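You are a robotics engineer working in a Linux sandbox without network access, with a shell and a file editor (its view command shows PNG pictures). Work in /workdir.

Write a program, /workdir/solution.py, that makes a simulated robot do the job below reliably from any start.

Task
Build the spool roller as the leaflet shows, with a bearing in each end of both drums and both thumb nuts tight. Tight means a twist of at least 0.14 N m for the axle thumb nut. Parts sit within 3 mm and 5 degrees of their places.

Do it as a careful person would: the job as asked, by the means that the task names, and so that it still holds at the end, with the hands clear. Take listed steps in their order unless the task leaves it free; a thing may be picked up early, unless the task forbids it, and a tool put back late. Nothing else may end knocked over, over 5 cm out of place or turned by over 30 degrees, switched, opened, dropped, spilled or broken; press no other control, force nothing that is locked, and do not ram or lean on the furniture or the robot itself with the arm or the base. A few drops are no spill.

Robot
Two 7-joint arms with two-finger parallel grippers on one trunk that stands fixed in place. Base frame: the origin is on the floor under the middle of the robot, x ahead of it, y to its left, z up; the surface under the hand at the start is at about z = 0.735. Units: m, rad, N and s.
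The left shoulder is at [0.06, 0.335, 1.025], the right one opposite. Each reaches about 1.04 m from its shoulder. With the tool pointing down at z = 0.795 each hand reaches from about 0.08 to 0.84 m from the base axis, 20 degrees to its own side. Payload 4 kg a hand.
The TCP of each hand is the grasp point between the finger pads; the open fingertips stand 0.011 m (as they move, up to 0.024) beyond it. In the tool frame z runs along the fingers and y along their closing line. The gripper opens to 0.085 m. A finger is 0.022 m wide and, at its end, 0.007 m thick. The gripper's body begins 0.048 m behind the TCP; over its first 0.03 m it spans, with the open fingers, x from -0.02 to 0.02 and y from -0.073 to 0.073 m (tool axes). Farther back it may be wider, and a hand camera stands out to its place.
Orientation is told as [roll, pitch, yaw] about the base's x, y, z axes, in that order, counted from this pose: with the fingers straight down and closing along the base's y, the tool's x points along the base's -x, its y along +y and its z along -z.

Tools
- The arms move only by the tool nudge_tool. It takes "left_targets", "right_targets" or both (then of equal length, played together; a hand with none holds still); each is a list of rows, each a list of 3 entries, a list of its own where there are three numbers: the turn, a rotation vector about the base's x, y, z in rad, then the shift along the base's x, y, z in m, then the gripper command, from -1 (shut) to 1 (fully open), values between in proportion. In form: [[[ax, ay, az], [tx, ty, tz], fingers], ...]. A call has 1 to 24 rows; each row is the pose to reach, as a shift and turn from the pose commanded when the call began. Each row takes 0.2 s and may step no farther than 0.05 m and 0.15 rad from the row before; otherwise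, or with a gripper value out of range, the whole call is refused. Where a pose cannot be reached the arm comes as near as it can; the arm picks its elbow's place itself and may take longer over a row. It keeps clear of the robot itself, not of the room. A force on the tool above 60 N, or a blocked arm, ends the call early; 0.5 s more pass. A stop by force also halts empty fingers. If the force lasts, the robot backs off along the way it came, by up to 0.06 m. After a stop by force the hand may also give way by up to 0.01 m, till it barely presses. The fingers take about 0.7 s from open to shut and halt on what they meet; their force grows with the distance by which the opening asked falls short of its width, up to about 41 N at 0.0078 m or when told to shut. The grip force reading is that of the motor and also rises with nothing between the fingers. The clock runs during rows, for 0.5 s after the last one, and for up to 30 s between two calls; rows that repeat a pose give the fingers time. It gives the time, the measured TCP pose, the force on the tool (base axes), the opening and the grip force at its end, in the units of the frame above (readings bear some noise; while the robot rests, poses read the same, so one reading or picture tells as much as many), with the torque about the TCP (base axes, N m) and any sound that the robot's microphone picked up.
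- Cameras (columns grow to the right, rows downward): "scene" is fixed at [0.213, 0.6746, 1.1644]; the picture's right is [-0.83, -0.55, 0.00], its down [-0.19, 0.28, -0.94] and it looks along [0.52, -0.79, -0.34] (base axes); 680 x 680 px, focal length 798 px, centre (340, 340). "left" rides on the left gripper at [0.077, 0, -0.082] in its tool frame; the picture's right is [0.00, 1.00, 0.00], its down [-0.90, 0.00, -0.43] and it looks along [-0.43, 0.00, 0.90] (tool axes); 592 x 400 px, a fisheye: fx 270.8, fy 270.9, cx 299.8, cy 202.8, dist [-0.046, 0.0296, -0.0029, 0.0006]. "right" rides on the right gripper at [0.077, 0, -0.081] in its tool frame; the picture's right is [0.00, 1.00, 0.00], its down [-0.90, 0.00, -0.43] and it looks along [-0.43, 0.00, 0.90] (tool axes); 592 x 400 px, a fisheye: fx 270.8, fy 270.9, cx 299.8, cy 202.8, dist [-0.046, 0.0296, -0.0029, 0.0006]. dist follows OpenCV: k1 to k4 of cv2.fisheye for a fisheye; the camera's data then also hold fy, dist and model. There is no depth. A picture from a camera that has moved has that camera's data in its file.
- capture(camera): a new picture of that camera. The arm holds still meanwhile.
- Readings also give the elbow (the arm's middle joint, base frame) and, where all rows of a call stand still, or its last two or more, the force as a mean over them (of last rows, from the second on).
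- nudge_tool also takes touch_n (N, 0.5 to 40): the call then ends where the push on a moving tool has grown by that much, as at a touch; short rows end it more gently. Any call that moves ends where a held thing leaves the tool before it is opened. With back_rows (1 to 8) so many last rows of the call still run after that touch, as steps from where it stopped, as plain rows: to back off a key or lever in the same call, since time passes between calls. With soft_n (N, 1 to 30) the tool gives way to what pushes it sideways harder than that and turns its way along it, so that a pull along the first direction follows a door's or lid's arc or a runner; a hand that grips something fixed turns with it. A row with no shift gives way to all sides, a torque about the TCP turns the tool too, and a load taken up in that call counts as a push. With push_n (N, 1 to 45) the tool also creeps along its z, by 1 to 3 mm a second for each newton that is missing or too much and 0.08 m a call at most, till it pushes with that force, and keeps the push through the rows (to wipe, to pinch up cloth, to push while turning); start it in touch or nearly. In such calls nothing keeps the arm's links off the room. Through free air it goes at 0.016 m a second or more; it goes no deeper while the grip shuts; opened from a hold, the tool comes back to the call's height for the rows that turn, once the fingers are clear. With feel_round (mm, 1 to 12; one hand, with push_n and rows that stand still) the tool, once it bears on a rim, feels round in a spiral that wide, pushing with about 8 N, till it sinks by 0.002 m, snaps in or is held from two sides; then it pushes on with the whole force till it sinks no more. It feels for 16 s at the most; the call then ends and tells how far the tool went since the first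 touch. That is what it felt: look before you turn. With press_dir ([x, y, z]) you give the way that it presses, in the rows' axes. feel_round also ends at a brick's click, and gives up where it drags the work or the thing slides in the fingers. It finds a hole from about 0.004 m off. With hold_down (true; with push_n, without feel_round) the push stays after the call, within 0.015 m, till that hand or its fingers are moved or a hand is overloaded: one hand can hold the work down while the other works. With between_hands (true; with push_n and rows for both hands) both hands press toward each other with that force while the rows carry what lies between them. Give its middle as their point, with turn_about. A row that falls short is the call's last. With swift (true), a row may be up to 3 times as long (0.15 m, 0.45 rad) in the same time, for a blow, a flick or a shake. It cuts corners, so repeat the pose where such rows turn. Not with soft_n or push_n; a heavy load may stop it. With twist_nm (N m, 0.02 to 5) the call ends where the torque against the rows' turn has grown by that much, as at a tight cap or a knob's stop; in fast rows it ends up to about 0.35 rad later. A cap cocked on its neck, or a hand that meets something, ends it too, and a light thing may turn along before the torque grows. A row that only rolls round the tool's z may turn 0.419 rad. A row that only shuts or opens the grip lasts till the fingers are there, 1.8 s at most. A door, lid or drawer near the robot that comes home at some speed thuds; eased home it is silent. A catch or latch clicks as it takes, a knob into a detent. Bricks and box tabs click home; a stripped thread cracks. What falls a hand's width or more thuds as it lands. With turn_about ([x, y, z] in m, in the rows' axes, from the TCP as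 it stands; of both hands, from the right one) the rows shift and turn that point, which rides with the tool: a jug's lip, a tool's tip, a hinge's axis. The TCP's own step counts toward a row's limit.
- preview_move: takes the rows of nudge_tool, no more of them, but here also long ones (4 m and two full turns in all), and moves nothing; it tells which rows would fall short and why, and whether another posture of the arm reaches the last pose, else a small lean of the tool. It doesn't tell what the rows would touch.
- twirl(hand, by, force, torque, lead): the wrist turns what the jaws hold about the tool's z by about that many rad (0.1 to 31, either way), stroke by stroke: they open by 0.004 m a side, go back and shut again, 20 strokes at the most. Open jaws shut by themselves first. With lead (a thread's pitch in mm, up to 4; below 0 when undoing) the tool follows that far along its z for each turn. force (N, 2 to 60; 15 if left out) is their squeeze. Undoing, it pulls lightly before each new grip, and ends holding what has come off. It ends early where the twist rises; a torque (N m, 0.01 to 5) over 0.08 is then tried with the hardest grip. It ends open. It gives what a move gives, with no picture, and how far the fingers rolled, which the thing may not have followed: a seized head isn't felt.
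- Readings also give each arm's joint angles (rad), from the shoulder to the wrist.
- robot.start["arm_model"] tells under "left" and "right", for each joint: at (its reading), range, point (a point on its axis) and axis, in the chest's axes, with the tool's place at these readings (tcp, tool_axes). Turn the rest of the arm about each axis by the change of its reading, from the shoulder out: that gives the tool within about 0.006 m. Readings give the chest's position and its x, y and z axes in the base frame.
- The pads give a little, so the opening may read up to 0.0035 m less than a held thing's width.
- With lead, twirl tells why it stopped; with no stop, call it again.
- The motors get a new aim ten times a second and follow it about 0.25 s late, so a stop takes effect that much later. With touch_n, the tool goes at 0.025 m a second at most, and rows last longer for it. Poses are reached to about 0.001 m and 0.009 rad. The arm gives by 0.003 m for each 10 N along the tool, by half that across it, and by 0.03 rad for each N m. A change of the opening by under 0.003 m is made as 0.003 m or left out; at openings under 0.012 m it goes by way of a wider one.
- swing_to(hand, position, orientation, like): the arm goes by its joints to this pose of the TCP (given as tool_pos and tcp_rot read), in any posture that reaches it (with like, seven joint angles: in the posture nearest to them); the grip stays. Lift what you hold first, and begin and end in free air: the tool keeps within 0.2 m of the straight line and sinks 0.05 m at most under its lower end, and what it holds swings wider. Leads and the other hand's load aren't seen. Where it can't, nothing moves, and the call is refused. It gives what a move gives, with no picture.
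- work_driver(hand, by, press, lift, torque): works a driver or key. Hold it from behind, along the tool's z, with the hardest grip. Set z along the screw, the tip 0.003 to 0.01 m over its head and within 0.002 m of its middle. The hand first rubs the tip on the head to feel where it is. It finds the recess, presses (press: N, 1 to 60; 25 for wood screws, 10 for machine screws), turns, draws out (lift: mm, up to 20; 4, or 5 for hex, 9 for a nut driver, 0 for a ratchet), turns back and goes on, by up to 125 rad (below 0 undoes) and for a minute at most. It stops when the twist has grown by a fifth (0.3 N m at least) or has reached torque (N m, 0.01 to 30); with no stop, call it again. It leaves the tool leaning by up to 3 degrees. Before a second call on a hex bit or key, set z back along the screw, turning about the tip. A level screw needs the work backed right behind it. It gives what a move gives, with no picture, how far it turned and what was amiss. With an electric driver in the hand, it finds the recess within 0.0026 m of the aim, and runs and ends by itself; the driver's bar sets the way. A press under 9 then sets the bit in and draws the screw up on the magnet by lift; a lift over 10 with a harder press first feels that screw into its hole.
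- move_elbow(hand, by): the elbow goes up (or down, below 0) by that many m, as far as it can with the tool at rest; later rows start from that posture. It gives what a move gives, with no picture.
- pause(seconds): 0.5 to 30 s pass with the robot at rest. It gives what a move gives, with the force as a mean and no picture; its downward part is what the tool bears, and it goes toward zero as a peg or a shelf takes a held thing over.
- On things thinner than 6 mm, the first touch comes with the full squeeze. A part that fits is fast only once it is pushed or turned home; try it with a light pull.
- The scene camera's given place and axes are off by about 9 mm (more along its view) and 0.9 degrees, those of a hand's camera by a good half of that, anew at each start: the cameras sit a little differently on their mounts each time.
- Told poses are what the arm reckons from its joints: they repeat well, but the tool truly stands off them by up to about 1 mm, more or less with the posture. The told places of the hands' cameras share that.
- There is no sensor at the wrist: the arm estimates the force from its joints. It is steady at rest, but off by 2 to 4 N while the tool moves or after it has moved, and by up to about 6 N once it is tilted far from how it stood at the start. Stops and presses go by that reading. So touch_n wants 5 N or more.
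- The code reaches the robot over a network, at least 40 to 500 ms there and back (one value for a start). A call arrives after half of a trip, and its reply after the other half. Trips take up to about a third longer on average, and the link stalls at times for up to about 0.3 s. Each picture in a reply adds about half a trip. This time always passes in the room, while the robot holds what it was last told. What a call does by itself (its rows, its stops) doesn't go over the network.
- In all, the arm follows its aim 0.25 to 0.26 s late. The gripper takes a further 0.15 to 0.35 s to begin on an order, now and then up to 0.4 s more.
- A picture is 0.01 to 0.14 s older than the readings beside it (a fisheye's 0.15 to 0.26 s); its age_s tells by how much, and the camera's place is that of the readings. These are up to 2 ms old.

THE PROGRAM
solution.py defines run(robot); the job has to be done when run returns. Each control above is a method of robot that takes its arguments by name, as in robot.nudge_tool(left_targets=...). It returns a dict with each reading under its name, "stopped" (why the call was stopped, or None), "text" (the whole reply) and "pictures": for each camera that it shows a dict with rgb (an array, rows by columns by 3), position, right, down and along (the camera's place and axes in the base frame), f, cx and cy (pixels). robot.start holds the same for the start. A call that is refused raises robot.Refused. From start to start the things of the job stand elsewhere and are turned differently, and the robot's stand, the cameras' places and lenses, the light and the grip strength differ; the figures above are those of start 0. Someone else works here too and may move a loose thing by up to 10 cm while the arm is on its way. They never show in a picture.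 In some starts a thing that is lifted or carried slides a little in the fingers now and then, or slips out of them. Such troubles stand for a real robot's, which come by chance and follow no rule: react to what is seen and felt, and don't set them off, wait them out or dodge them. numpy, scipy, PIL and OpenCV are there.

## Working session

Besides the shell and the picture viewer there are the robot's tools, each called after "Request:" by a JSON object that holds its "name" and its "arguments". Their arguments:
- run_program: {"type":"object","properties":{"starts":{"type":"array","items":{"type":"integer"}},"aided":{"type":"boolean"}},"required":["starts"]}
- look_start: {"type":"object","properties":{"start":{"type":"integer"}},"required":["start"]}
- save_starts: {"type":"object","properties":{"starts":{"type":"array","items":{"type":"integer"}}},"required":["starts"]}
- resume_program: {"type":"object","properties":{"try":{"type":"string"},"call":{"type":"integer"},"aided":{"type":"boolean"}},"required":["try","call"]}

Start 0 reads:
time: 0.0
left_tool_pos: [0.4268, 0.1723, 1.0647]
left_tcp_rot: [0.0, 0.0, 0.0]
left_force: [0.0, 0.0, 0.0]
left_torque: [0.0, 0.0, 0.0]
left_grip_width: 0.0852
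left_finger_force: 0.1
left_joint angles: [-0.024, 0.264, -0.562, 1.534, 0.141, 1.384, 2.594]
left_elbow: [0.1659, 0.3391, 1.4321]
right_tool_pos: [0.431, -0.1584, 1.0669]
right_tcp_rot: [0.003, -0.001, -0.007]
right_force: [0.0, 0.0, 0.0]
right_torque: [0.0, 0.0, 0.0]
right_grip_width: 0.0852
right_finger_force: 0.0
right_joint angles: [-0.113, 0.318, -0.747, 1.499, 0.215, 1.403, 2.491]
right_elbow: [0.1859, -0.3509, 1.426]
chest position: [0.0001, -0.0, 1.0248]
chest axes: [[1.0, 0.0, 0.0], [0.0, 1.0, 0.0], [0.0, 0.0, 1.0]]
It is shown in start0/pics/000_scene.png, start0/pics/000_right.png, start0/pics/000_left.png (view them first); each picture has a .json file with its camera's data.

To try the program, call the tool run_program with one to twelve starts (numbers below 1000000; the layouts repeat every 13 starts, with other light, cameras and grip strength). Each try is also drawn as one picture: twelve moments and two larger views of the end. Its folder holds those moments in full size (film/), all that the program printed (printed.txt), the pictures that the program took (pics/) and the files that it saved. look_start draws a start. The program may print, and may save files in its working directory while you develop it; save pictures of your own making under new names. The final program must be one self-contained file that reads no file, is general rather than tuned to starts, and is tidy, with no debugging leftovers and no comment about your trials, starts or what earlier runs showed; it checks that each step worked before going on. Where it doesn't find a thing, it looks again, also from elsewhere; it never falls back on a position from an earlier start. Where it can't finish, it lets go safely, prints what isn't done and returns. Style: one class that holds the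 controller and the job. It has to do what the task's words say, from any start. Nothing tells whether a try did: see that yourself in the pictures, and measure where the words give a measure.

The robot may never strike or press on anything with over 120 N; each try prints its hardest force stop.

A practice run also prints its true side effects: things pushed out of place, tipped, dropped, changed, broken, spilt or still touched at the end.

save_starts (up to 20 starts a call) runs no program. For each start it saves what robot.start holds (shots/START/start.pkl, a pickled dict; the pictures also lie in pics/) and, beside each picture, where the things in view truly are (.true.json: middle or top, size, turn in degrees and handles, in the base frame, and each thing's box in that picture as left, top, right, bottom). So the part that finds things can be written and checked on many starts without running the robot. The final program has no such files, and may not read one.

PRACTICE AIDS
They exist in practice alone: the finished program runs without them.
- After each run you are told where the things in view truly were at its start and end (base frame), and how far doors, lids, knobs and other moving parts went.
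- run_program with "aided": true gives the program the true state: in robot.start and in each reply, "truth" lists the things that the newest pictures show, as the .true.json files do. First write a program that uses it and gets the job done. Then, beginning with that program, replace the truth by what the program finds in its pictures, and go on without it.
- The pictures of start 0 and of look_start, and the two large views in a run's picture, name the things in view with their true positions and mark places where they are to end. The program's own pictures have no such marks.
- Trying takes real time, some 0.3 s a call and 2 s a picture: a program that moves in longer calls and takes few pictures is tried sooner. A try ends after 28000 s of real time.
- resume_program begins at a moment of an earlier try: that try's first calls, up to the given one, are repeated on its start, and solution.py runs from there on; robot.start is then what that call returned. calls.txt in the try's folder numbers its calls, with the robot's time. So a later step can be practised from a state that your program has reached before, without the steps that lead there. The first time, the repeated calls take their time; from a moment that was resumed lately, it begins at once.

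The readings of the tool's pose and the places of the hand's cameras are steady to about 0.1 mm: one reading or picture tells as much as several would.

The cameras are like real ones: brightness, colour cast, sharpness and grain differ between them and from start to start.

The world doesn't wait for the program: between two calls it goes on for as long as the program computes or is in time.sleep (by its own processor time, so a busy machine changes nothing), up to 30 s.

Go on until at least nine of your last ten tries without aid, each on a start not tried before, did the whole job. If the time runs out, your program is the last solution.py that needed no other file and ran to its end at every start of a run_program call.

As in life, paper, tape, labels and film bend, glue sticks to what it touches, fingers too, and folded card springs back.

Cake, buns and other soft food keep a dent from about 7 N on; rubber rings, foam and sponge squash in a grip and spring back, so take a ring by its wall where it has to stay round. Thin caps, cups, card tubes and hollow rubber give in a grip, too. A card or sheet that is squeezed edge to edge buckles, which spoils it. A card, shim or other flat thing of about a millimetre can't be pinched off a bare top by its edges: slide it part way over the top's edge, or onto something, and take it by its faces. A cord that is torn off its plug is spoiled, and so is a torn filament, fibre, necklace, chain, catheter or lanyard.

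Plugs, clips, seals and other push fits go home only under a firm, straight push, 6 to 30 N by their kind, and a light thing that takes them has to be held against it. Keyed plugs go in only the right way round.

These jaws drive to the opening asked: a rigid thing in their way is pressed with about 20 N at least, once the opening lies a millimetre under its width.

```bash
cd /workdir; ls -laR . | head -50; cat start0/pics/*.json; nproc; free -g; python3 -V
```

```text
.:
total 16
drwxr-xr-x  4 agent agent 4096 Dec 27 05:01 .
drwxr-xr-x 22 root  root  4096 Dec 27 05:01 ..
drwxr-xr-x  2 agent agent 4096 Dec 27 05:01 pics
drwxr-xr-x  3 agent agent 4096 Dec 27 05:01 start0

./pics:
total 8
drwxr-xr-x 2 agent agent 4096 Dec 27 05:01 .
drwxr-xr-x 4 agent agent 4096 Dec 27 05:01 ..

./start0:
total 12
drwxr-xr-x 3 agent agent 4096 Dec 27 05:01 .
drwxr-xr-x 4 agent agent 4096 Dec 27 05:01 ..
drwxr-xr-x 2 agent agent 4096 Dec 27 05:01 pics

./start0/pics:
total 1440
drwxr-xr-x 2 agent agent   4096 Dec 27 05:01 .
drwxr-xr-x 3 agent agent   4096 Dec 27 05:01 ..
-rw-r--r-- 1 agent agent    272 Jan  1  1970 000_left.json
-rw-r--r-- 1 agent agent 363770 Jan  1  1970 000_left.png
-rw-r--r-- 1 agent agent    270 Jan  1  1970 000_right.json
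-rw-r--r-- 1 agent agent 354944 Jan  1  1970 000_right.png
-rw-r--r-- 1 agent agent    197 Jan  1  1970 000_scene.json
-rw-r--r-- 1 agent agent 729552 Jan  1  1970 000_scene.png
{"position": [0.3493, 0.1722, 1.1465], "right": [0.0014, 1.0, -0.0004], "down": [0.9022, -0.0011, 0.4313], "along": [0.4313, -0.001, -0.9022], "f": 270.8, "cx": 299.8, "cy": 202.8, "fy": 270.9, "dist": [-0.046, 0.0296, -0.0029, 0.0006], "model": "fisheye", "age_s": 0.233}{"position": [0.3541, -0.1572, 1.1476], "right": [0.0091, 1.0, 0.004], "down": [0.9012, -0.0099, 0.4333], "along": [0.4334, -0.0004, -0.9012], "f": 270.8, "cx": 299.8, "cy": 202.8, "fy": 270.9, "dist": [-0.046, 0.0296, -0.0029, 0.0006], "model": "fisheye", "age_s": 0.2}{"position": [0.213, 0.6746, 1.1644], "right": [-0.8341, -0.5516, 0.0], "down": [-0.1864, 0.2819, -0.9412], "along": [0.5191, -0.785, -0.3379], "f": 798.2, "cx": 340.0, "cy": 340.0, "age_s": 0.106}2
               total        used        free      shared  buff/cache   available
Mem:               3           0           3           0           0           3
Swap:              0           0           0
Python 3.13.15
```

View /workdir/start0/pics/000_scene.png

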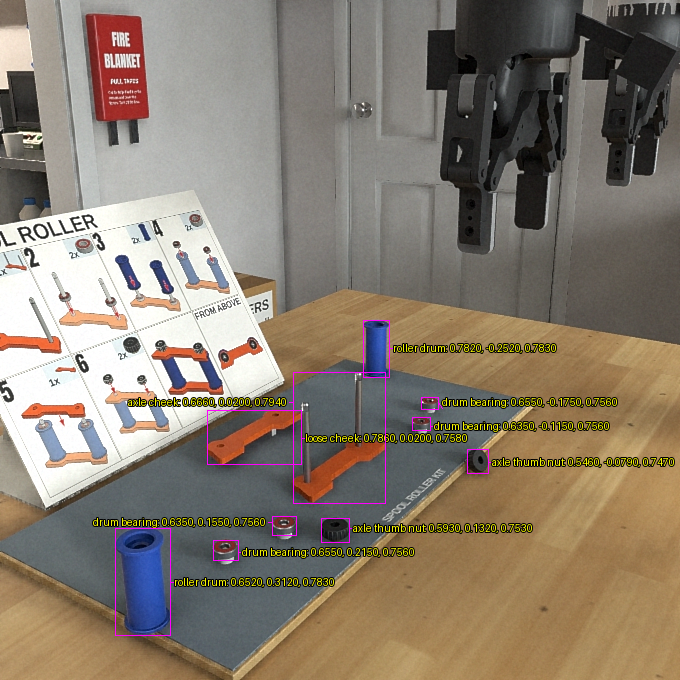

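View /workdir/start0/pics/000_right.png

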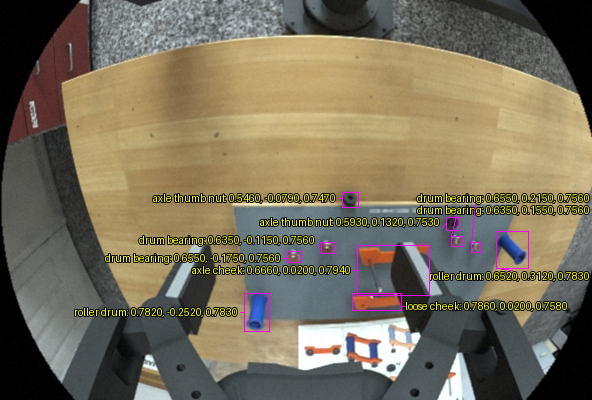

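View /workdir/start0/pics/000_left.png

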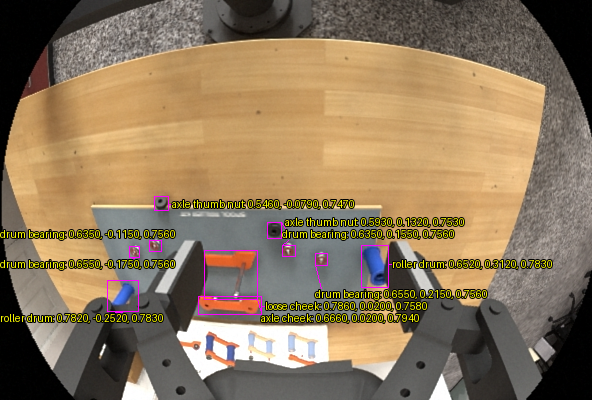

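Request:
{"name": "save_starts", "arguments": {"starts": [0,1,2,3,4,5,6,7,8,9,10,11,12]}}

```text
shots/0: start.pkl, pics/000_scene.true.json, pics/000_right.true.json, pics/000_left.true.json
shots/1: start.pkl, pics/000_scene.true.json, pics/000_right.true.json, pics/000_left.true.json
shots/2: start.pkl, pics/000_scene.true.json, pics/000_right.true.json, pics/000_left.true.json
shots/3: start.pkl, pics/000_scene.true.json, pics/000_right.true.json, pics/000_left.true.json
shots/4: start.pkl, pics/000_scene.true.json, pics/000_right.true.json, pics/000_left.true.json
shots/5: start.pkl, pics/000_scene.true.json, pics/000_right.true.json, pics/000_left.true.json
shots/6: start.pkl, pics/000_scene.true.json, pics/000_right.true.json, pics/000_left.true.json
shots/7: start.pkl, pics/000_scene.true.json, pics/000_right.true.json, pics/000_left.true.json
shots/8: start.pkl, pics/000_scene.true.json, pics/000_right.true.json, pics/000_left.true.json
shots/9: start.pkl, pics/000_scene.true.json, pics/000_right.true.json, pics/000_left.true.json
shots/10: start.pkl, pics/000_scene.true.json, pics/000_right.true.json, pics/000_left.true.json
shots/11: start.pkl, pics/000_scene.true.json, pics/000_right.true.json, pics/000_left.true.json
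shots/12: start.pkl, pics/000_scene.true.json, pics/000_right.true.json, pics/000_left.true.json
```

```bash
cd /workdir; ls -R shots | head -30; for f in shots/0/pics/*true.json; do echo $f; cat $f; echo; done; pip list 2>/dev/null
```

```text
shots:
0
1
10
11
12
2
3
4
5
6
7
8
9

shots/0:
pics
start.pkl

shots/0/pics:
000_left.json
000_left.png
000_left.true.json
000_right.json
000_right.png
000_right.true.json
000_scene.json
000_scene.png
000_scene.true.json

shots/0/pics/000_left.true.json
{"time_s": 0.0, "things": [{"name": "drum bearing", "centre": [0.635, 0.155, 0.756], "size": [0.022, 0.022, 0.007], "yaw": -90.0, "tilt": 0, "foot_top_z": [0.753, 0.76], "box": [282, 245, 295, 256]}, {"name": "roller drum", "centre": [0.652, 0.312, 0.783], "size": [0.036, 0.036, 0.074], "yaw": 20.0, "tilt": 0, "foot_top_z": [0.746, 0.82], "box": [361, 245, 388, 287]}, {"name": "drum bearing", "centre": [0.655, 0.215, 0.756], "size": [0.022, 0.022, 0.007], "yaw": -90.0, "tilt": 0, "foot_top_z": [0.753, 0.76], "box": [315, 253, 327, 265]}, {"name": "drum bearing", "centre": [0.635, -0.115, 0.756], "size": [0.022, 0.022, 0.007], "yaw": -90.0, "tilt": 0, "foot_top_z": [0.753, 0.76], "box": [149, 240, 161, 251]}, {"name": "roller drum", "centre": [0.782, -0.252, 0.783], "size": [0.036, 0.036, 0.074], "yaw": 103.0, "tilt": 0, "foot_top_z": [0.746, 0.82], "box": [107, 280, 138, 311]}, {"name": "drum bearing", "centre": [0.655, -0.175, 0.756], "size": [0.022, 0.022, 0.007], "yaw": -90.0, "tilt": 0, "foot_top_z": [0.753, 0.76], "box": [129, 246, 139, 257]}, {"name": "loose cheek", "centre": [0.786, 0.02, 0.758], "size": [0.146, 0.038, 0.007], "yaw": -90.0, "tilt": 0, "foot_top_z": [0.755, 0.762], "box": [198, 296, 261, 314]}, {"name": "axle thumb nut", "centre": [0.593, 0.132, 0.753], "size":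 [0.025, 0.025, 0.014], "yaw": 152.0, "tilt": 0, "foot_top_z": [0.746, 0.76], "box": [267, 222, 281, 238]}, {"name": "axle thumb nut", "centre": [0.546, -0.079, 0.747], "size": [0.025, 0.025, 0.014], "yaw": -108.0, "tilt": 61, "foot_top_z": [0.73, 0.763], "box": [154, 196, 168, 210]}, {"name": "axle cheek", "centre": [0.666, 0.02, 0.794], "size": [0.146, 0.038, 0.096], "yaw": -90.0, "tilt": 0, "foot_top_z": [0.746, 0.842], "box": [204, 250, 257, 299]}]}
shots/0/pics/000_right.true.json
{"time_s": 0.0, "things": [{"name": "drum bearing", "centre": [0.635, 0.155, 0.756], "size": [0.022, 0.022, 0.007], "yaw": -90.0, "tilt": 0, "foot_top_z": [0.753, 0.76], "box": [451, 236, 462, 246]}, {"name": "roller drum", "centre": [0.652, 0.312, 0.783], "size": [0.036, 0.036, 0.074], "yaw": 20.0, "tilt": 0, "foot_top_z": [0.746, 0.82], "box": [496, 231, 528, 268]}, {"name": "drum bearing", "centre": [0.655, 0.215, 0.756], "size": [0.022, 0.022, 0.007], "yaw": -90.0, "tilt": 0, "foot_top_z": [0.753, 0.76], "box": [471, 242, 480, 252]}, {"name": "drum bearing", "centre": [0.635, -0.115, 0.756], "size": [0.022, 0.022, 0.007], "yaw": -90.0, "tilt": 0, "foot_top_z": [0.753, 0.76], "box": [321, 242, 334, 253]}, {"name": "roller drum", "centre": [0.782, -0.252, 0.783], "size": [0.036, 0.036, 0.074], "yaw": 103.0, "tilt": 0, "foot_top_z": [0.746, 0.82], "box": [244, 293, 269, 331]}, {"name": "drum bearing", "centre": [0.655, -0.175, 0.756], "size": [0.022, 0.022, 0.007], "yaw": -90.0, "tilt": 0, "foot_top_z": [0.753, 0.76], "box": [287, 251, 300, 262]}, {"name": "loose cheek", "centre": [0.786, 0.02, 0.758], "size": [0.146, 0.038, 0.007], "yaw": -90.0, "tilt": 0, "foot_top_z": [0.755, 0.762], "box": [352, 293, 401, 310]}, {"name": "axle thumb nut", "centre": [0.593, 0.132, 0.753], "size": [0.025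, 0.025, 0.014], "yaw": 152.0, "tilt": 0, "foot_top_z": [0.746, 0.76], "box": [446, 217, 459, 230]}, {"name": "axle thumb nut", "centre": [0.546, -0.079, 0.747], "size": [0.025, 0.025, 0.014], "yaw": -108.0, "tilt": 61, "foot_top_z": [0.73, 0.763], "box": [342, 192, 358, 207]}, {"name": "axle cheek", "centre": [0.666, 0.02, 0.794], "size": [0.146, 0.038, 0.096], "yaw": -90.0, "tilt": 0, "foot_top_z": [0.746, 0.842], "box": [357, 245, 429, 295]}]}
shots/0/pics/000_scene.true.json
{"time_s": 0.0, "things": [{"name": "drum bearing", "centre": [0.635, 0.155, 0.756], "size": [0.022, 0.022, 0.007], "yaw": -90.0, "tilt": 0, "foot_top_z": [0.753, 0.76], "box": [272, 516, 296, 535]}, {"name": "roller drum", "centre": [0.652, 0.312, 0.783], "size": [0.036, 0.036, 0.074], "yaw": 20.0, "tilt": 0, "foot_top_z": [0.746, 0.82], "box": [115, 528, 170, 635]}, {"name": "drum bearing", "centre": [0.655, 0.215, 0.756], "size": [0.022, 0.022, 0.007], "yaw": -90.0, "tilt": 0, "foot_top_z": [0.753, 0.76], "box": [213, 540, 238, 560]}, {"name": "drum bearing", "centre": [0.635, -0.115, 0.756], "size": [0.022, 0.022, 0.007], "yaw": -90.0, "tilt": 0, "foot_top_z": [0.753, 0.76], "box": [412, 417, 430, 430]}, {"name": "roller drum", "centre": [0.782, -0.252, 0.783], "size": [0.036, 0.036, 0.074], "yaw": 103.0, "tilt": 0, "foot_top_z": [0.746, 0.82], "box": [363, 320, 389, 377]}, {"name": "drum bearing", "centre": [0.655, -0.175, 0.756], "size": [0.022, 0.022, 0.007], "yaw": -90.0, "tilt": 0, "foot_top_z": [0.753, 0.76], "box": [421, 397, 438, 409]}, {"name": "loose cheek", "centre": [0.786, 0.02, 0.758], "size": [0.146, 0.038, 0.007], "yaw": -90.0, "tilt": 0, "foot_top_z": [0.755, 0.762], "box": [207, 410, 301, 464]}, {"name": "axle thumb nut", "centre": [0.593, 0.132, 0.753], "size": [0.025, 0.025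, 0.014], "yaw": 152.0, "tilt": 0, "foot_top_z": [0.746, 0.76], "box": [321, 518, 349, 542]}, {"name": "axle thumb nut", "centre": [0.546, -0.079, 0.747], "size": [0.025, 0.025, 0.014], "yaw": -108.0, "tilt": 61, "foot_top_z": [0.73, 0.763], "box": [467, 449, 488, 473]}, {"name": "axle cheek", "centre": [0.666, 0.02, 0.794], "size": [0.146, 0.038, 0.096], "yaw": -90.0, "tilt": 0, "foot_top_z": [0.746, 0.842], "box": [293, 372, 385, 503]}]}
```

```bash
cd /workdir; cat > summ.py <<'E'
import json,pickle,sys,glob
import numpy as np
for s in sorted(map(int,[p.split('/')[1] for p in glob.glob('shots/*')])):
    th={}
    for c in ['scene','left','right']:
        for t in json.load(open(f'shots/{s}/pics/000_{c}.true.json'))['things']:
            th[(t['name'],tuple(t['centre']))]=t
    st=pickle.load(open(f'shots/{s}/start.pkl','rb'))
    print('--- start',s, st['left_tool_pos'],st['right_tool_pos'], st['pictures']['scene']['position'])
    for k in sorted(th):
        t=th[k]; print('  ',t['name'],t['centre'],t['size'],'yaw',t['yaw'],'tilt',t['tilt'],t['foot_top_z'])
E
python3 summ.py; python3 -c "
import pickle
st=pickle.load(open('shots/0/start.pkl','rb'))
for k,v in st.items():
    if k=='pictures':
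        for c,p in v.items(): print(c,{a:(b if a!='rgb' else b.shape) for a,b in p.items()})
    else: print(k,v)
"; python3 -c "import cv2,scipy,numpy;print(cv2.__version__,scipy.__version__,numpy.__version__)"; python3 -c "import matplotlib"; python3 -c "import mujoco"
```

```text
--- start 0 [0.4268, 0.1723, 1.0647] [0.431, -0.1584, 1.0669] [0.213  0.6746 1.1644]
   axle cheek [0.666, 0.02, 0.794] [0.146, 0.038, 0.096] yaw -90.0 tilt 0 [0.746, 0.842]
   axle thumb nut [0.546, -0.079, 0.747] [0.025, 0.025, 0.014] yaw -108.0 tilt 61 [0.73, 0.763]
   axle thumb nut [0.593, 0.132, 0.753] [0.025, 0.025, 0.014] yaw 152.0 tilt 0 [0.746, 0.76]
   drum bearing [0.635, -0.115, 0.756] [0.022, 0.022, 0.007] yaw -90.0 tilt 0 [0.753, 0.76]
   drum bearing [0.635, 0.155, 0.756] [0.022, 0.022, 0.007] yaw -90.0 tilt 0 [0.753, 0.76]
   drum bearing [0.655, -0.175, 0.756] [0.022, 0.022, 0.007] yaw -90.0 tilt 0 [0.753, 0.76]
   drum bearing [0.655, 0.215, 0.756] [0.022, 0.022, 0.007] yaw -90.0 tilt 0 [0.753, 0.76]
   loose cheek [0.786, 0.02, 0.758] [0.146, 0.038, 0.007] yaw -90.0 tilt 0 [0.755, 0.762]
   roller drum [0.652, 0.312, 0.783] [0.036, 0.036, 0.074] yaw 20.0 tilt 0 [0.746, 0.82]
   roller drum [0.782, -0.252, 0.783] [0.036, 0.036, 0.074] yaw 103.0 tilt 0 [0.746, 0.82]
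--- start 1 [0.4818, 0.2515, 1.0282] [0.4375, -0.1409, 1.0485] [ 0.2742 -0.6589  1.1786]
   axle cheek [0.666, 0.02, 0.794] [0.146, 0.038, 0.096] yaw -90.0 tilt 0 [0.746, 0.842]
   axle thumb nut [0.546, 0.097, 0.746] [0.025, 0.025, 0.014] yaw 113.0 tilt 51 [0.729, 0.764]
   axle thumb nut [0.591, -0.098, 0.753] [0.025, 0.025, 0.014] yaw -4.0 tilt 0 [0.746, 0.76]
   drum bearing [0.635, -0.115, 0.756] [0.022, 0.022, 0.007] yaw -90.0 tilt 0 [0.753, 0.76]
   drum bearing [0.635, 0.155, 0.756] [0.022, 0.022, 0.007] yaw -90.0 tilt 0 [0.753, 0.76]
   drum bearing [0.655, -0.175, 0.756] [0.022, 0.022, 0.007] yaw -90.0 tilt 0 [0.753, 0.76]
   drum bearing [0.655, 0.215, 0.756] [0.022, 0.022, 0.007] yaw -90.0 tilt 0 [0.753, 0.76]
   loose cheek [0.786, 0.02, 0.758] [0.146, 0.038, 0.007] yaw -90.0 tilt 0 [0.755, 0.762]
   roller drum [0.706, -0.254, 0.783] [0.036, 0.036, 0.074] yaw -140.0 tilt 0 [0.746, 0.82]
   roller drum [0.713, 0.207, 0.783] [0.036, 0.036, 0.074] yaw -113.0 tilt 0 [0.746, 0.82]
   spool roller kit board [0.705, 0.02, 0.746] [0.6, 0.3, 0.022] yaw -90.0 tilt 0 [0.735, 0.757]
--- start 2 [0.5059, 0.1992, 1.0236] [0.4411, -0.1291, 1.0522] [ 0.3498 -0.7106  1.1116]
   axle cheek [0.666, 0.02, 0.794] [0.146, 0.038, 0.096] yaw -90.0 tilt 0 [0.746, 0.842]
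   axle thumb nut [0.547, -0.037, 0.746] [0.025, 0.025, 0.014] yaw 120.0 tilt 55 [0.728, 0.765]
   axle thumb nut [0.674, 0.161, 0.753] [0.025, 0.025, 0.014] yaw 25.0 tilt 0 [0.746, 0.76]
   drum bearing [0.635, -0.115, 0.756] [0.022, 0.022, 0.007] yaw -90.0 tilt 0 [0.753, 0.76]
   drum bearing [0.635, 0.155, 0.756] [0.022, 0.022, 0.007] yaw -90.0 tilt 0 [0.753, 0.76]
   drum bearing [0.655, -0.175, 0.756] [0.022, 0.022, 0.007] yaw -90.0 tilt 0 [0.753, 0.76]
   drum bearing [0.655, 0.215, 0.756] [0.022, 0.022, 0.007] yaw -90.0 tilt 0 [0.753, 0.76]
   loose cheek [0.786, 0.02, 0.758] [0.146, 0.038, 0.007] yaw -90.0 tilt 0 [0.755, 0.762]
   roller drum [0.648, -0.244, 0.783] [0.036, 0.036, 0.074] yaw 167.0 tilt 0 [0.746, 0.82]
   roller drum [0.702, 0.287, 0.783] [0.036, 0.036, 0.074] yaw -9.0 tilt 0 [0.746, 0.82]
   spool roller kit board [0.705, 0.02, 0.746] [0.6, 0.3, 0.022] yaw -90.0 tilt 0 [0.735, 0.757]
--- start 3 [0.4852, 0.2438, 1.0633] [0.5176, -0.1658, 1.0002] [ 0.4638 -0.7281  1.0506]
   axle cheek [0.666, 0.02, 0.794] [0.146, 0.038, 0.096] yaw -90.0 tilt 0 [0.746, 0.842]
   axle thumb nut [0.547, 0.131, 0.746] [0.025, 0.025, 0.014] yaw -82.0 tilt 57 [0.73, 0.763]
   axle thumb nut [0.578, -0.107, 0.753] [0.025, 0.025, 0.014] yaw 141.0 tilt 0 [0.746, 0.76]
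   drum bearing [0.635, -0.115, 0.756] [0.022, 0.022, 0.007] yaw -90.0 tilt 0 [0.753, 0.76]
   drum bearing [0.635, 0.155, 0.756] [0.022, 0.022, 0.007] yaw -90.0 tilt 0 [0.753, 0.76]
   drum bearing [0.655, -0.175, 0.756] [0.022, 0.022, 0.007] yaw -90.0 tilt 0 [0.753, 0.76]
   drum bearing [0.655, 0.215, 0.756] [0.022, 0.022, 0.007] yaw -90.0 tilt 0 [0.753, 0.76]
   loose cheek [0.786, 0.02, 0.758] [0.146, 0.038, 0.007] yaw -90.0 tilt 0 [0.755, 0.762]
   roller drum [0.696, 0.287, 0.783] [0.036, 0.036, 0.074] yaw 135.0 tilt 0 [0.746, 0.82]
   roller drum [0.776, -0.23, 0.783] [0.036, 0.036, 0.074] yaw 25.0 tilt 0 [0.746, 0.82]
   spool roller kit board [0.705, 0.02, 0.746] [0.6, 0.3, 0.022] yaw -90.0 tilt 0 [0.735, 0.757]
--- start 4 [0.5219, 0.1532, 0.9965] [0.4483, -0.3073, 1.0611] [1.4958 0.7688 1.1808]
   axle cheek [0.734, -0.07, 0.794] [0.146, 0.038, 0.096] yaw 90.0 tilt 0 [0.746, 0.842]
   axle thumb nut [0.69, 0.052, 0.753] [0.025, 0.025, 0.014] yaw 90.0 tilt 0 [0.746, 0.76]
   axle thumb nut [0.842, -0.205, 0.753] [0.025, 0.025, 0.014] yaw -102.0 tilt 0 [0.746, 0.76]
   drum bearing [0.745, -0.265, 0.756] [0.022, 0.022, 0.007] yaw 90.0 tilt 0 [0.753, 0.76]
   drum bearing [0.745, 0.125, 0.756] [0.022, 0.022, 0.007] yaw 90.0 tilt 0 [0.753, 0.76]
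   drum bearing [0.765, -0.205, 0.756] [0.022, 0.022, 0.007] yaw 90.0 tilt 0 [0.753, 0.76]
   drum bearing [0.765, 0.065, 0.756] [0.022, 0.022, 0.007] yaw 90.0 tilt 0 [0.753, 0.76]
   leaflet [0.44, -0.07, 0.868] [0.41, 0.193, 0.265] yaw 90.0 tilt 0 [0.735, 1.0]
   loose cheek [0.614, -0.07, 0.758] [0.146, 0.038, 0.007] yaw 90.0 tilt 0 [0.755, 0.762]
   roller drum [0.59, -0.293, 0.783] [0.036, 0.036, 0.074] yaw -139.0 tilt 0 [0.746, 0.82]
   roller drum [0.62, 0.125, 0.783] [0.036, 0.036, 0.074] yaw -31.0 tilt 0 [0.746, 0.82]
   spool roller kit board [0.695, -0.07, 0.746] [0.6, 0.3, 0.022] yaw 90.0 tilt 0 [0.735, 0.757]
--- start 5 [0.4227, 0.1814, 1.0948] [0.4202, -0.187, 1.0868] [ 0.4287 -0.6935  1.2028]
   axle cheek [0.666, 0.02, 0.794] [0.146, 0.038, 0.096] yaw -90.0 tilt 0 [0.746, 0.842]
   axle thumb nut [0.562, -0.103, 0.753] [0.025, 0.025, 0.014] yaw -90.0 tilt 0 [0.746, 0.76]
   axle thumb nut [0.582, 0.114, 0.753] [0.025, 0.025, 0.014] yaw -73.0 tilt 0 [0.746, 0.76]
   drum bearing [0.635, -0.115, 0.756] [0.022, 0.022, 0.007] yaw -90.0 tilt 0 [0.753, 0.76]
   drum bearing [0.635, 0.155, 0.756] [0.022, 0.022, 0.007] yaw -90.0 tilt 0 [0.753, 0.76]
   drum bearing [0.655, -0.175, 0.756] [0.022, 0.022, 0.007] yaw -90.0 tilt 0 [0.753, 0.76]
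   drum bearing [0.655, 0.215, 0.756] [0.022, 0.022, 0.007] yaw -90.0 tilt 0 [0.753, 0.76]
   loose cheek [0.786, 0.02, 0.758] [0.146, 0.038, 0.007] yaw -90.0 tilt 0 [0.755, 0.762]
   roller drum [0.577, 0.248, 0.783] [0.036, 0.036, 0.074] yaw -91.0 tilt 0 [0.746, 0.82]
   roller drum [0.773, -0.237, 0.783] [0.036, 0.036, 0.074] yaw 52.0 tilt 0 [0.746, 0.82]
--- start 6 [0.4335, 0.1532, 1.0884] [0.4418, -0.1273, 1.0803] [ 0.2505 -0.655   1.1784]
   axle cheek [0.666, 0.02, 0.794] [0.146, 0.038, 0.096] yaw -90.0 tilt 0 [0.746, 0.842]
   axle thumb nut [0.524, -0.05, 0.742] [0.025, 0.025, 0.014] yaw -164.0 tilt 180 [0.735, 0.749]
   axle thumb nut [0.578, 0.142, 0.753] [0.025, 0.025, 0.014] yaw -110.0 tilt 0 [0.746, 0.76]
   drum bearing [0.635, -0.115, 0.756] [0.022, 0.022, 0.007] yaw -90.0 tilt 0 [0.753, 0.76]
   drum bearing [0.635, 0.155, 0.756] [0.022, 0.022, 0.007] yaw -90.0 tilt 0 [0.753, 0.76]
   drum bearing [0.655, -0.175, 0.756] [0.022, 0.022, 0.007] yaw -90.0 tilt 0 [0.753, 0.76]
   drum bearing [0.655, 0.215, 0.756] [0.022, 0.022, 0.007] yaw -90.0 tilt 0 [0.753, 0.76]
   loose cheek [0.786, 0.02, 0.758] [0.146, 0.038, 0.007] yaw -90.0 tilt 0 [0.755, 0.762]
   roller drum [0.65, -0.239, 0.783] [0.036, 0.036, 0.074] yaw 69.0 tilt 0 [0.746, 0.82]
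   roller drum [0.801, 0.174, 0.783] [0.036, 0.036, 0.074] yaw 90.0 tilt 0 [0.746, 0.82]
--- start 7 [0.4979, 0.2164, 1.0613] [0.4407, -0.1304, 1.078] [0.5295 0.7684 1.0628]
   axle cheek [0.666, 0.02, 0.794] [0.146, 0.038, 0.096] yaw -90.0 tilt 0 [0.746, 0.842]
   axle thumb nut [0.541, -0.069, 0.747] [0.025, 0.025, 0.014] yaw 100.0 tilt 90 [0.732, 0.762]
   axle thumb nut [0.687, 0.134, 0.753] [0.025, 0.025, 0.014] yaw -78.0 tilt 0 [0.746, 0.76]
   drum bearing [0.635, -0.115, 0.756] [0.022, 0.022, 0.007] yaw -90.0 tilt 0 [0.753, 0.76]
   drum bearing [0.635, 0.155, 0.756] [0.022, 0.022, 0.007] yaw -90.0 tilt 0 [0.753, 0.76]
   drum bearing [0.655, -0.175, 0.756] [0.022, 0.022, 0.007] yaw -90.0 tilt 0 [0.753, 0.76]
   drum bearing [0.655, 0.215, 0.756] [0.022, 0.022, 0.007] yaw -90.0 tilt 0 [0.753, 0.76]
   loose cheek [0.786, 0.02, 0.758] [0.146, 0.038, 0.007] yaw -90.0 tilt 0 [0.755, 0.762]
   roller drum [0.652, -0.247, 0.783] [0.036, 0.036, 0.074] yaw -118.0 tilt 0 [0.746, 0.82]
   roller drum [0.785, 0.256, 0.783] [0.036, 0.036, 0.074] yaw 130.0 tilt 0 [0.746, 0.82]
   spool roller kit board [0.705, 0.02, 0.746] [0.6, 0.3, 0.022] yaw -90.0 tilt 0 [0.735, 0.757]
--- start 8 [0.4165, 0.1954, 1.0833] [0.439, -0.1344, 1.0784] [0.2704 0.7076 1.0678]
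   axle cheek [0.666, 0.02, 0.794] [0.146, 0.038, 0.096] yaw -90.0 tilt 0 [0.746, 0.842]
   axle thumb nut [0.547, -0.132, 0.747] [0.025, 0.025, 0.014] yaw -47.0 tilt 55 [0.729, 0.765]
   axle thumb nut [0.591, 0.183, 0.753] [0.025, 0.025, 0.014] yaw 126.0 tilt 0 [0.746, 0.76]
   drum bearing [0.635, -0.115, 0.756] [0.022, 0.022, 0.007] yaw -90.0 tilt 0 [0.753, 0.76]
   drum bearing [0.635, 0.155, 0.756] [0.022, 0.022, 0.007] yaw -90.0 tilt 0 [0.753, 0.76]
   drum bearing [0.655, -0.175, 0.756] [0.022, 0.022, 0.007] yaw -90.0 tilt 0 [0.753, 0.76]
   drum bearing [0.655, 0.215, 0.756] [0.022, 0.022, 0.007] yaw -90.0 tilt 0 [0.753, 0.76]
   loose cheek [0.786, 0.02, 0.758] [0.146, 0.038, 0.007] yaw -90.0 tilt 0 [0.755, 0.762]
   roller drum [0.678, 0.309, 0.783] [0.036, 0.036, 0.074] yaw 53.0 tilt 0 [0.746, 0.82]
   roller drum [0.694, -0.241, 0.783] [0.036, 0.036, 0.074] yaw -65.0 tilt 0 [0.746, 0.82]
--- start 9 [0.4826, 0.2497, 0.9984] [0.4866, -0.2425, 1.0373] [0.449  0.6723 1.2352]
   axle cheek [0.666, 0.02, 0.794] [0.146, 0.038, 0.096] yaw -90.0 tilt 0 [0.746, 0.842]
   axle thumb nut [0.528, 0.144, 0.742] [0.025, 0.025, 0.014] yaw -133.0 tilt 180 [0.735, 0.749]
   axle thumb nut [0.594, -0.079, 0.753] [0.025, 0.025, 0.014] yaw -159.0 tilt 0 [0.746, 0.76]
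   drum bearing [0.635, -0.115, 0.756] [0.022, 0.022, 0.007] yaw -90.0 tilt 0 [0.753, 0.76]
   drum bearing [0.635, 0.155, 0.756] [0.022, 0.022, 0.007] yaw -90.0 tilt 0 [0.753, 0.76]
   drum bearing [0.655, -0.175, 0.756] [0.022, 0.022, 0.007] yaw -90.0 tilt 0 [0.753, 0.76]
   drum bearing [0.655, 0.215, 0.756] [0.022, 0.022, 0.007] yaw -90.0 tilt 0 [0.753, 0.76]
   loose cheek [0.786, 0.02, 0.758] [0.146, 0.038, 0.007] yaw -90.0 tilt 0 [0.755, 0.762]
   roller drum [0.75, -0.224, 0.783] [0.036, 0.036, 0.074] yaw -111.0 tilt 0 [0.746, 0.82]
   roller drum [0.779, 0.176, 0.783] [0.036, 0.036, 0.074] yaw 75.0 tilt 0 [0.746, 0.82]
   spool roller kit board [0.705, 0.02, 0.746] [0.6, 0.3, 0.022] yaw -90.0 tilt 0 [0.735, 0.757]
--- start 10 [0.4934, 0.2281, 1.0436] [0.4226, -0.1824, 1.0766] [ 0.1485 -0.5463  1.0848]
   axle cheek [0.666, 0.02, 0.794] [0.146, 0.038, 0.096] yaw -90.0 tilt 0 [0.746, 0.842]
   axle thumb nut [0.584, -0.108, 0.753] [0.025, 0.025, 0.014] yaw 162.0 tilt 0 [0.746, 0.76]
   axle thumb nut [0.736, 0.125, 0.753] [0.025, 0.025, 0.014] yaw 102.0 tilt 0 [0.746, 0.76]
   drum bearing [0.635, -0.115, 0.756] [0.022, 0.022, 0.007] yaw -90.0 tilt 0 [0.753, 0.76]
   drum bearing [0.635, 0.155, 0.756] [0.022, 0.022, 0.007] yaw -90.0 tilt 0 [0.753, 0.76]
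   drum bearing [0.655, -0.175, 0.756] [0.022, 0.022, 0.007] yaw -90.0 tilt 0 [0.753, 0.76]
   drum bearing [0.655, 0.215, 0.756] [0.022, 0.022, 0.007] yaw -90.0 tilt 0 [0.753, 0.76]
   loose cheek [0.786, 0.02, 0.758] [0.146, 0.038, 0.007] yaw -90.0 tilt 0 [0.755, 0.762]
   roller drum [0.682, -0.231, 0.783] [0.036, 0.036, 0.074] yaw -74.0 tilt 0 [0.746, 0.82]
   roller drum [0.723, 0.305, 0.783] [0.036, 0.036, 0.074] yaw -168.0 tilt 0 [0.746, 0.82]
   spool roller kit board [0.705, 0.02, 0.746] [0.6, 0.3, 0.022] yaw -90.0 tilt 0 [0.735, 0.757]
--- start 11 [0.4308, 0.1606, 1.0992] [0.4268, -0.1715, 1.0595] [ 0.3758 -0.7198  1.0988]
   axle cheek [0.616, -0.03, 0.794] [0.146, 0.038, 0.096] yaw -90.0 tilt 0 [0.746, 0.842]
   axle thumb nut [0.537, 0.017, 0.753] [0.025, 0.025, 0.014] yaw -125.0 tilt 0 [0.746, 0.76]
   axle thumb nut [0.673, -0.066, 0.753] [0.025, 0.025, 0.014] yaw -27.0 tilt 0 [0.746, 0.76]
   drum bearing [0.585, -0.165, 0.756] [0.022, 0.022, 0.007] yaw -90.0 tilt 0 [0.753, 0.76]
   drum bearing [0.585, 0.105, 0.756] [0.022, 0.022, 0.007] yaw -90.0 tilt 0 [0.753, 0.76]
   drum bearing [0.605, -0.225, 0.756] [0.022, 0.022, 0.007] yaw -90.0 tilt 0 [0.753, 0.76]
   drum bearing [0.605, 0.165, 0.756] [0.022, 0.022, 0.007] yaw -90.0 tilt 0 [0.753, 0.76]
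   loose cheek [0.736, -0.03, 0.758] [0.146, 0.038, 0.007] yaw -90.0 tilt 0 [0.755, 0.762]
   roller drum [0.712, 0.248, 0.783] [0.036, 0.036, 0.074] yaw -8.0 tilt 0 [0.746, 0.82]
   roller drum [0.753, -0.202, 0.783] [0.036, 0.036, 0.074] yaw -67.0 tilt 0 [0.746, 0.82]
   spool roller kit board [0.655, -0.03, 0.746] [0.6, 0.3, 0.022] yaw -90.0 tilt 0 [0.735, 0.757]
--- start 12 [0.5086, 0.1911, 1.0506] [0.4176, -0.1929, 1.0929] [0.4768 0.7371 1.0848]
   axle cheek [0.666, 0.02, 0.794] [0.146, 0.038, 0.096] yaw -90.0 tilt 0 [0.746, 0.842]
   axle thumb nut [0.575, 0.184, 0.753] [0.025, 0.025, 0.014] yaw -144.0 tilt 0 [0.746, 0.76]
   axle thumb nut [0.596, -0.049, 0.753] [0.025, 0.025, 0.014] yaw -39.0 tilt 0 [0.746, 0.76]
   drum bearing [0.635, -0.115, 0.756] [0.022, 0.022, 0.007] yaw -90.0 tilt 0 [0.753, 0.76]
   drum bearing [0.635, 0.155, 0.756] [0.022, 0.022, 0.007] yaw -90.0 tilt 0 [0.753, 0.76]
   drum bearing [0.655, -0.175, 0.756] [0.022, 0.022, 0.007] yaw -90.0 tilt 0 [0.753, 0.76]
   drum bearing [0.655, 0.215, 0.756] [0.022, 0.022, 0.007] yaw -90.0 tilt 0 [0.753, 0.76]
   loose cheek [0.786, 0.02, 0.758] [0.146, 0.038, 0.007] yaw -90.0 tilt 0 [0.755, 0.762]
   roller drum [0.602, -0.26, 0.783] [0.036, 0.036, 0.074] yaw -59.0 tilt 0 [0.746, 0.82]
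   roller drum [0.814, 0.18, 0.783] [0.036, 0.036, 0.074] yaw 11.0 tilt 0 [0.746, 0.82]
   spool roller kit board [0.705, 0.02, 0.746] [0.6, 0.3, 0.022] yaw -90.0 tilt 0 [0.735, 0.757]
stopped None
text time: 0.0
left_tool_pos: [0.4268, 0.1723, 1.0647]
left_tcp_rot: [0.0, 0.0, 0.0]
left_force: [0.0, 0.0, 0.0]
left_torque: [0.0, 0.0, 0.0]
left_grip_width: 0.0852
left_finger_force: 0.1
left_joint angles: [-0.024, 0.264, -0.562, 1.534, 0.141, 1.384, 2.594]
left_elbow: [0.1659, 0.3391, 1.4321]
right_tool_pos: [0.431, -0.1584, 1.0669]
right_tcp_rot: [0.003, -0.001, -0.007]
right_force: [0.0, 0.0, 0.0]
right_torque: [0.0, 0.0, 0.0]
right_grip_width: 0.0852
right_finger_force: 0.0
right_joint angles: [-0.113, 0.318, -0.747, 1.499, 0.215, 1.403, 2.491]
right_elbow: [0.1859, -0.3509, 1.426]
chest position: [0.0001, -0.0, 1.0248]
chest axes: [[1.0, 0.0, 0.0], [0.0, 1.0, 0.0], [0.0, 0.0, 1.0]]
time 0.0
left_tool_pos [0.4268, 0.1723, 1.0647]
left_tcp_rot [0.0, 0.0, 0.0]
left_force [0.0, 0.0, 0.0]
left_torque [0.0, 0.0, 0.0]
left_grip_width 0.0852
left_finger_force 0.1
left_joint angles [-0.024, 0.264, -0.562, 1.534, 0.141, 1.384, 2.594]
left_elbow [0.1659, 0.3391, 1.4321]
right_tool_pos [0.431, -0.1584, 1.0669]
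right_tcp_rot [0.003, -0.001, -0.007]
right_force [0.0, 0.0, 0.0]
right_torque [0.0, 0.0, 0.0]
right_grip_width 0.0852
right_finger_force 0.0
right_joint angles [-0.113, 0.318, -0.747, 1.499, 0.215, 1.403, 2.491]
right_elbow [0.1859, -0.3509, 1.426]
chest position [0.0001, -0.0, 1.0248]
chest axes [[1.0, 0.0, 0.0], [0.0, 1.0, 0.0], [0.0, 0.0, 1.0]]
scene {'position': array([0.213 , 0.6746, 1.1644]), 'right': array([-0.8341, -0.5516,  0.    ]), 'down': array([-0.1864,  0.2819, -0.9412]), 'along': array([ 0.5191, -0.785 , -0.3379]), 'f': 798.2, 'cx': 340.0, 'cy': 340.0, 'age_s': 0.106, 'rgb': (680, 680, 3)}
right {'position': array([ 0.3541, -0.1572,  1.1476]), 'right': array([0.0091, 1.    , 0.004 ]), 'down': array([ 0.9012, -0.0099,  0.4333]), 'along': array([ 4.334e-01, -4.000e-04, -9.012e-01]), 'f': 270.8, 'cx': 299.8, 'cy': 202.8, 'fy': 270.9, 'dist': array([-0.046 ,  0.0296, -0.0029,  0.0006]), 'model': 'fisheye', 'age_s': 0.2, 'rgb': (400, 592, 3)}
left {'position': array([0.3493, 0.1722, 1.1465]), 'right': array([ 1.4e-03,  1.0e+00, -4.0e-04]), 'down': array([ 0.9022, -0.0011,  0.4313]), 'along': array([ 0.4313, -0.001 , -0.9022]), 'f': 270.8, 'cx': 299.8, 'cy': 202.8, 'fy': 270.9, 'dist': array([-0.046 ,  0.0296, -0.0029,  0.0006]), 'model': 'fisheye', 'age_s': 0.233, 'rgb': (400, 592, 3)}
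arm_model {'left': {'at': [-0.02496, 0.26389, -0.56217, 1.53449, 0.1419, 1.38387, 2.59373], 'range': [[-3.05433, 3.05433], [-2.19911, 2.19911], [-3.05433, 3.05433], [0.03491, 2.53073], [-3.05433, 3.05433], [-2.04204, 2.04204], [-3.05433, 3.05433]], 'point': [[0.06, 0.33, -0.1284], [0.0599, 0.3354, 0.0], [0.1146, 0.3431, 0.2031], [0.1663, 0.339, 0.4071], [0.338, 0.2268, 0.3693], [0.4267, 0.1725, 0.3496], [0.4267, 0.1723, 0.1822]], 'axis': [[0.0, 0.0, -1.0], [-0.0249, 0.9997, 0.0], [0.2608, 0.0065, 0.9654], [0.4933, 0.8587, -0.139], [0.8388, -0.5119, -0.1856], [0.5209, 0.8536, 0.0], [0.0002, -0.0001, -1.0]], 'slides': [False, False, False, False, False, False, False], 'tcp': [0.4267, 0.1723, 0.0401], 'tool_axes': [[-1.0, 0.0001, -0.0002], [0.0001, 1.0, -0.0001], [0.0002, -0.0001, -1.0]]}, 'right': {'at': [-0.11292, 0.31852, -0.747, 1.49976, 0.21537, 1.40359, 2.49006], 'range': [[-3.05433, 3.05433], [-2.19911, 2.19911], [-3.05433, 3.05433], [0.03491, 2.53073], [-3.05433, 3.05433], [-2.04204, 2.04204], [-3.05433, 3.05433]], 'point': [[0.06, -0.33, -0.1284], [0.0594, -0.3353, 0.0], [0.1241, -0.3491, 0.1998], [0.186, -0.3514, 0.401], [0.347, -0.2228, 0.3686], [0.4304, -0.1599, 0.3514], [0.4308, -0.159, 0.184]], 'axis': [[0.0, 0.0, 1.0], [0.1127, 0.9936, 0.0], [-0.3112, 0.0353, -0.9497], [-0.5585, 0.8018, 0.2128], [-0.7891, -0.5926, 0.1619], [-0.6002, 0.7998, 0.0019], [-0.0025, -0.0043, 1.0]], 'slides': [False, False, False, False, False, False, False], 'tcp': [0.4311, -0.1584, 0.0419], 'tool_axes': [[-1.0, 0.0078, -0.0025], [0.0078, 1.0, 0.0043], [0.0025, 0.0043, -1.0]]}}
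4.12.0 1.16.1 2.3.5Traceback (most recent call last):
  File "<string>", line 1, in <module>
    import matplotlib
ModuleNotFoundError: No module named 'matplotlib'
```

```bash
cd /workdir; mkdir -p v; python3 -c "
from PIL import Image
ims=[Image.open(f'shots/{s}/pics/000_scene.png') for s in range(13)]
for k,grp in enumerate([range(0,4),range(4,8),range(8,12),range(12,13)]):
    W=Image.new('RGB',(1360,1360))
    for i,s in enumerate(grp): W.paste(ims[s],((i%2)*680,(i//2)*680))
    W.save(f'v/scenes{k}.png')
ims[0].crop((0,180,300,520)).resize((1200,1360),Image.LANCZOS).save('v/leaf.png')
"
```

```text
(no output)
```

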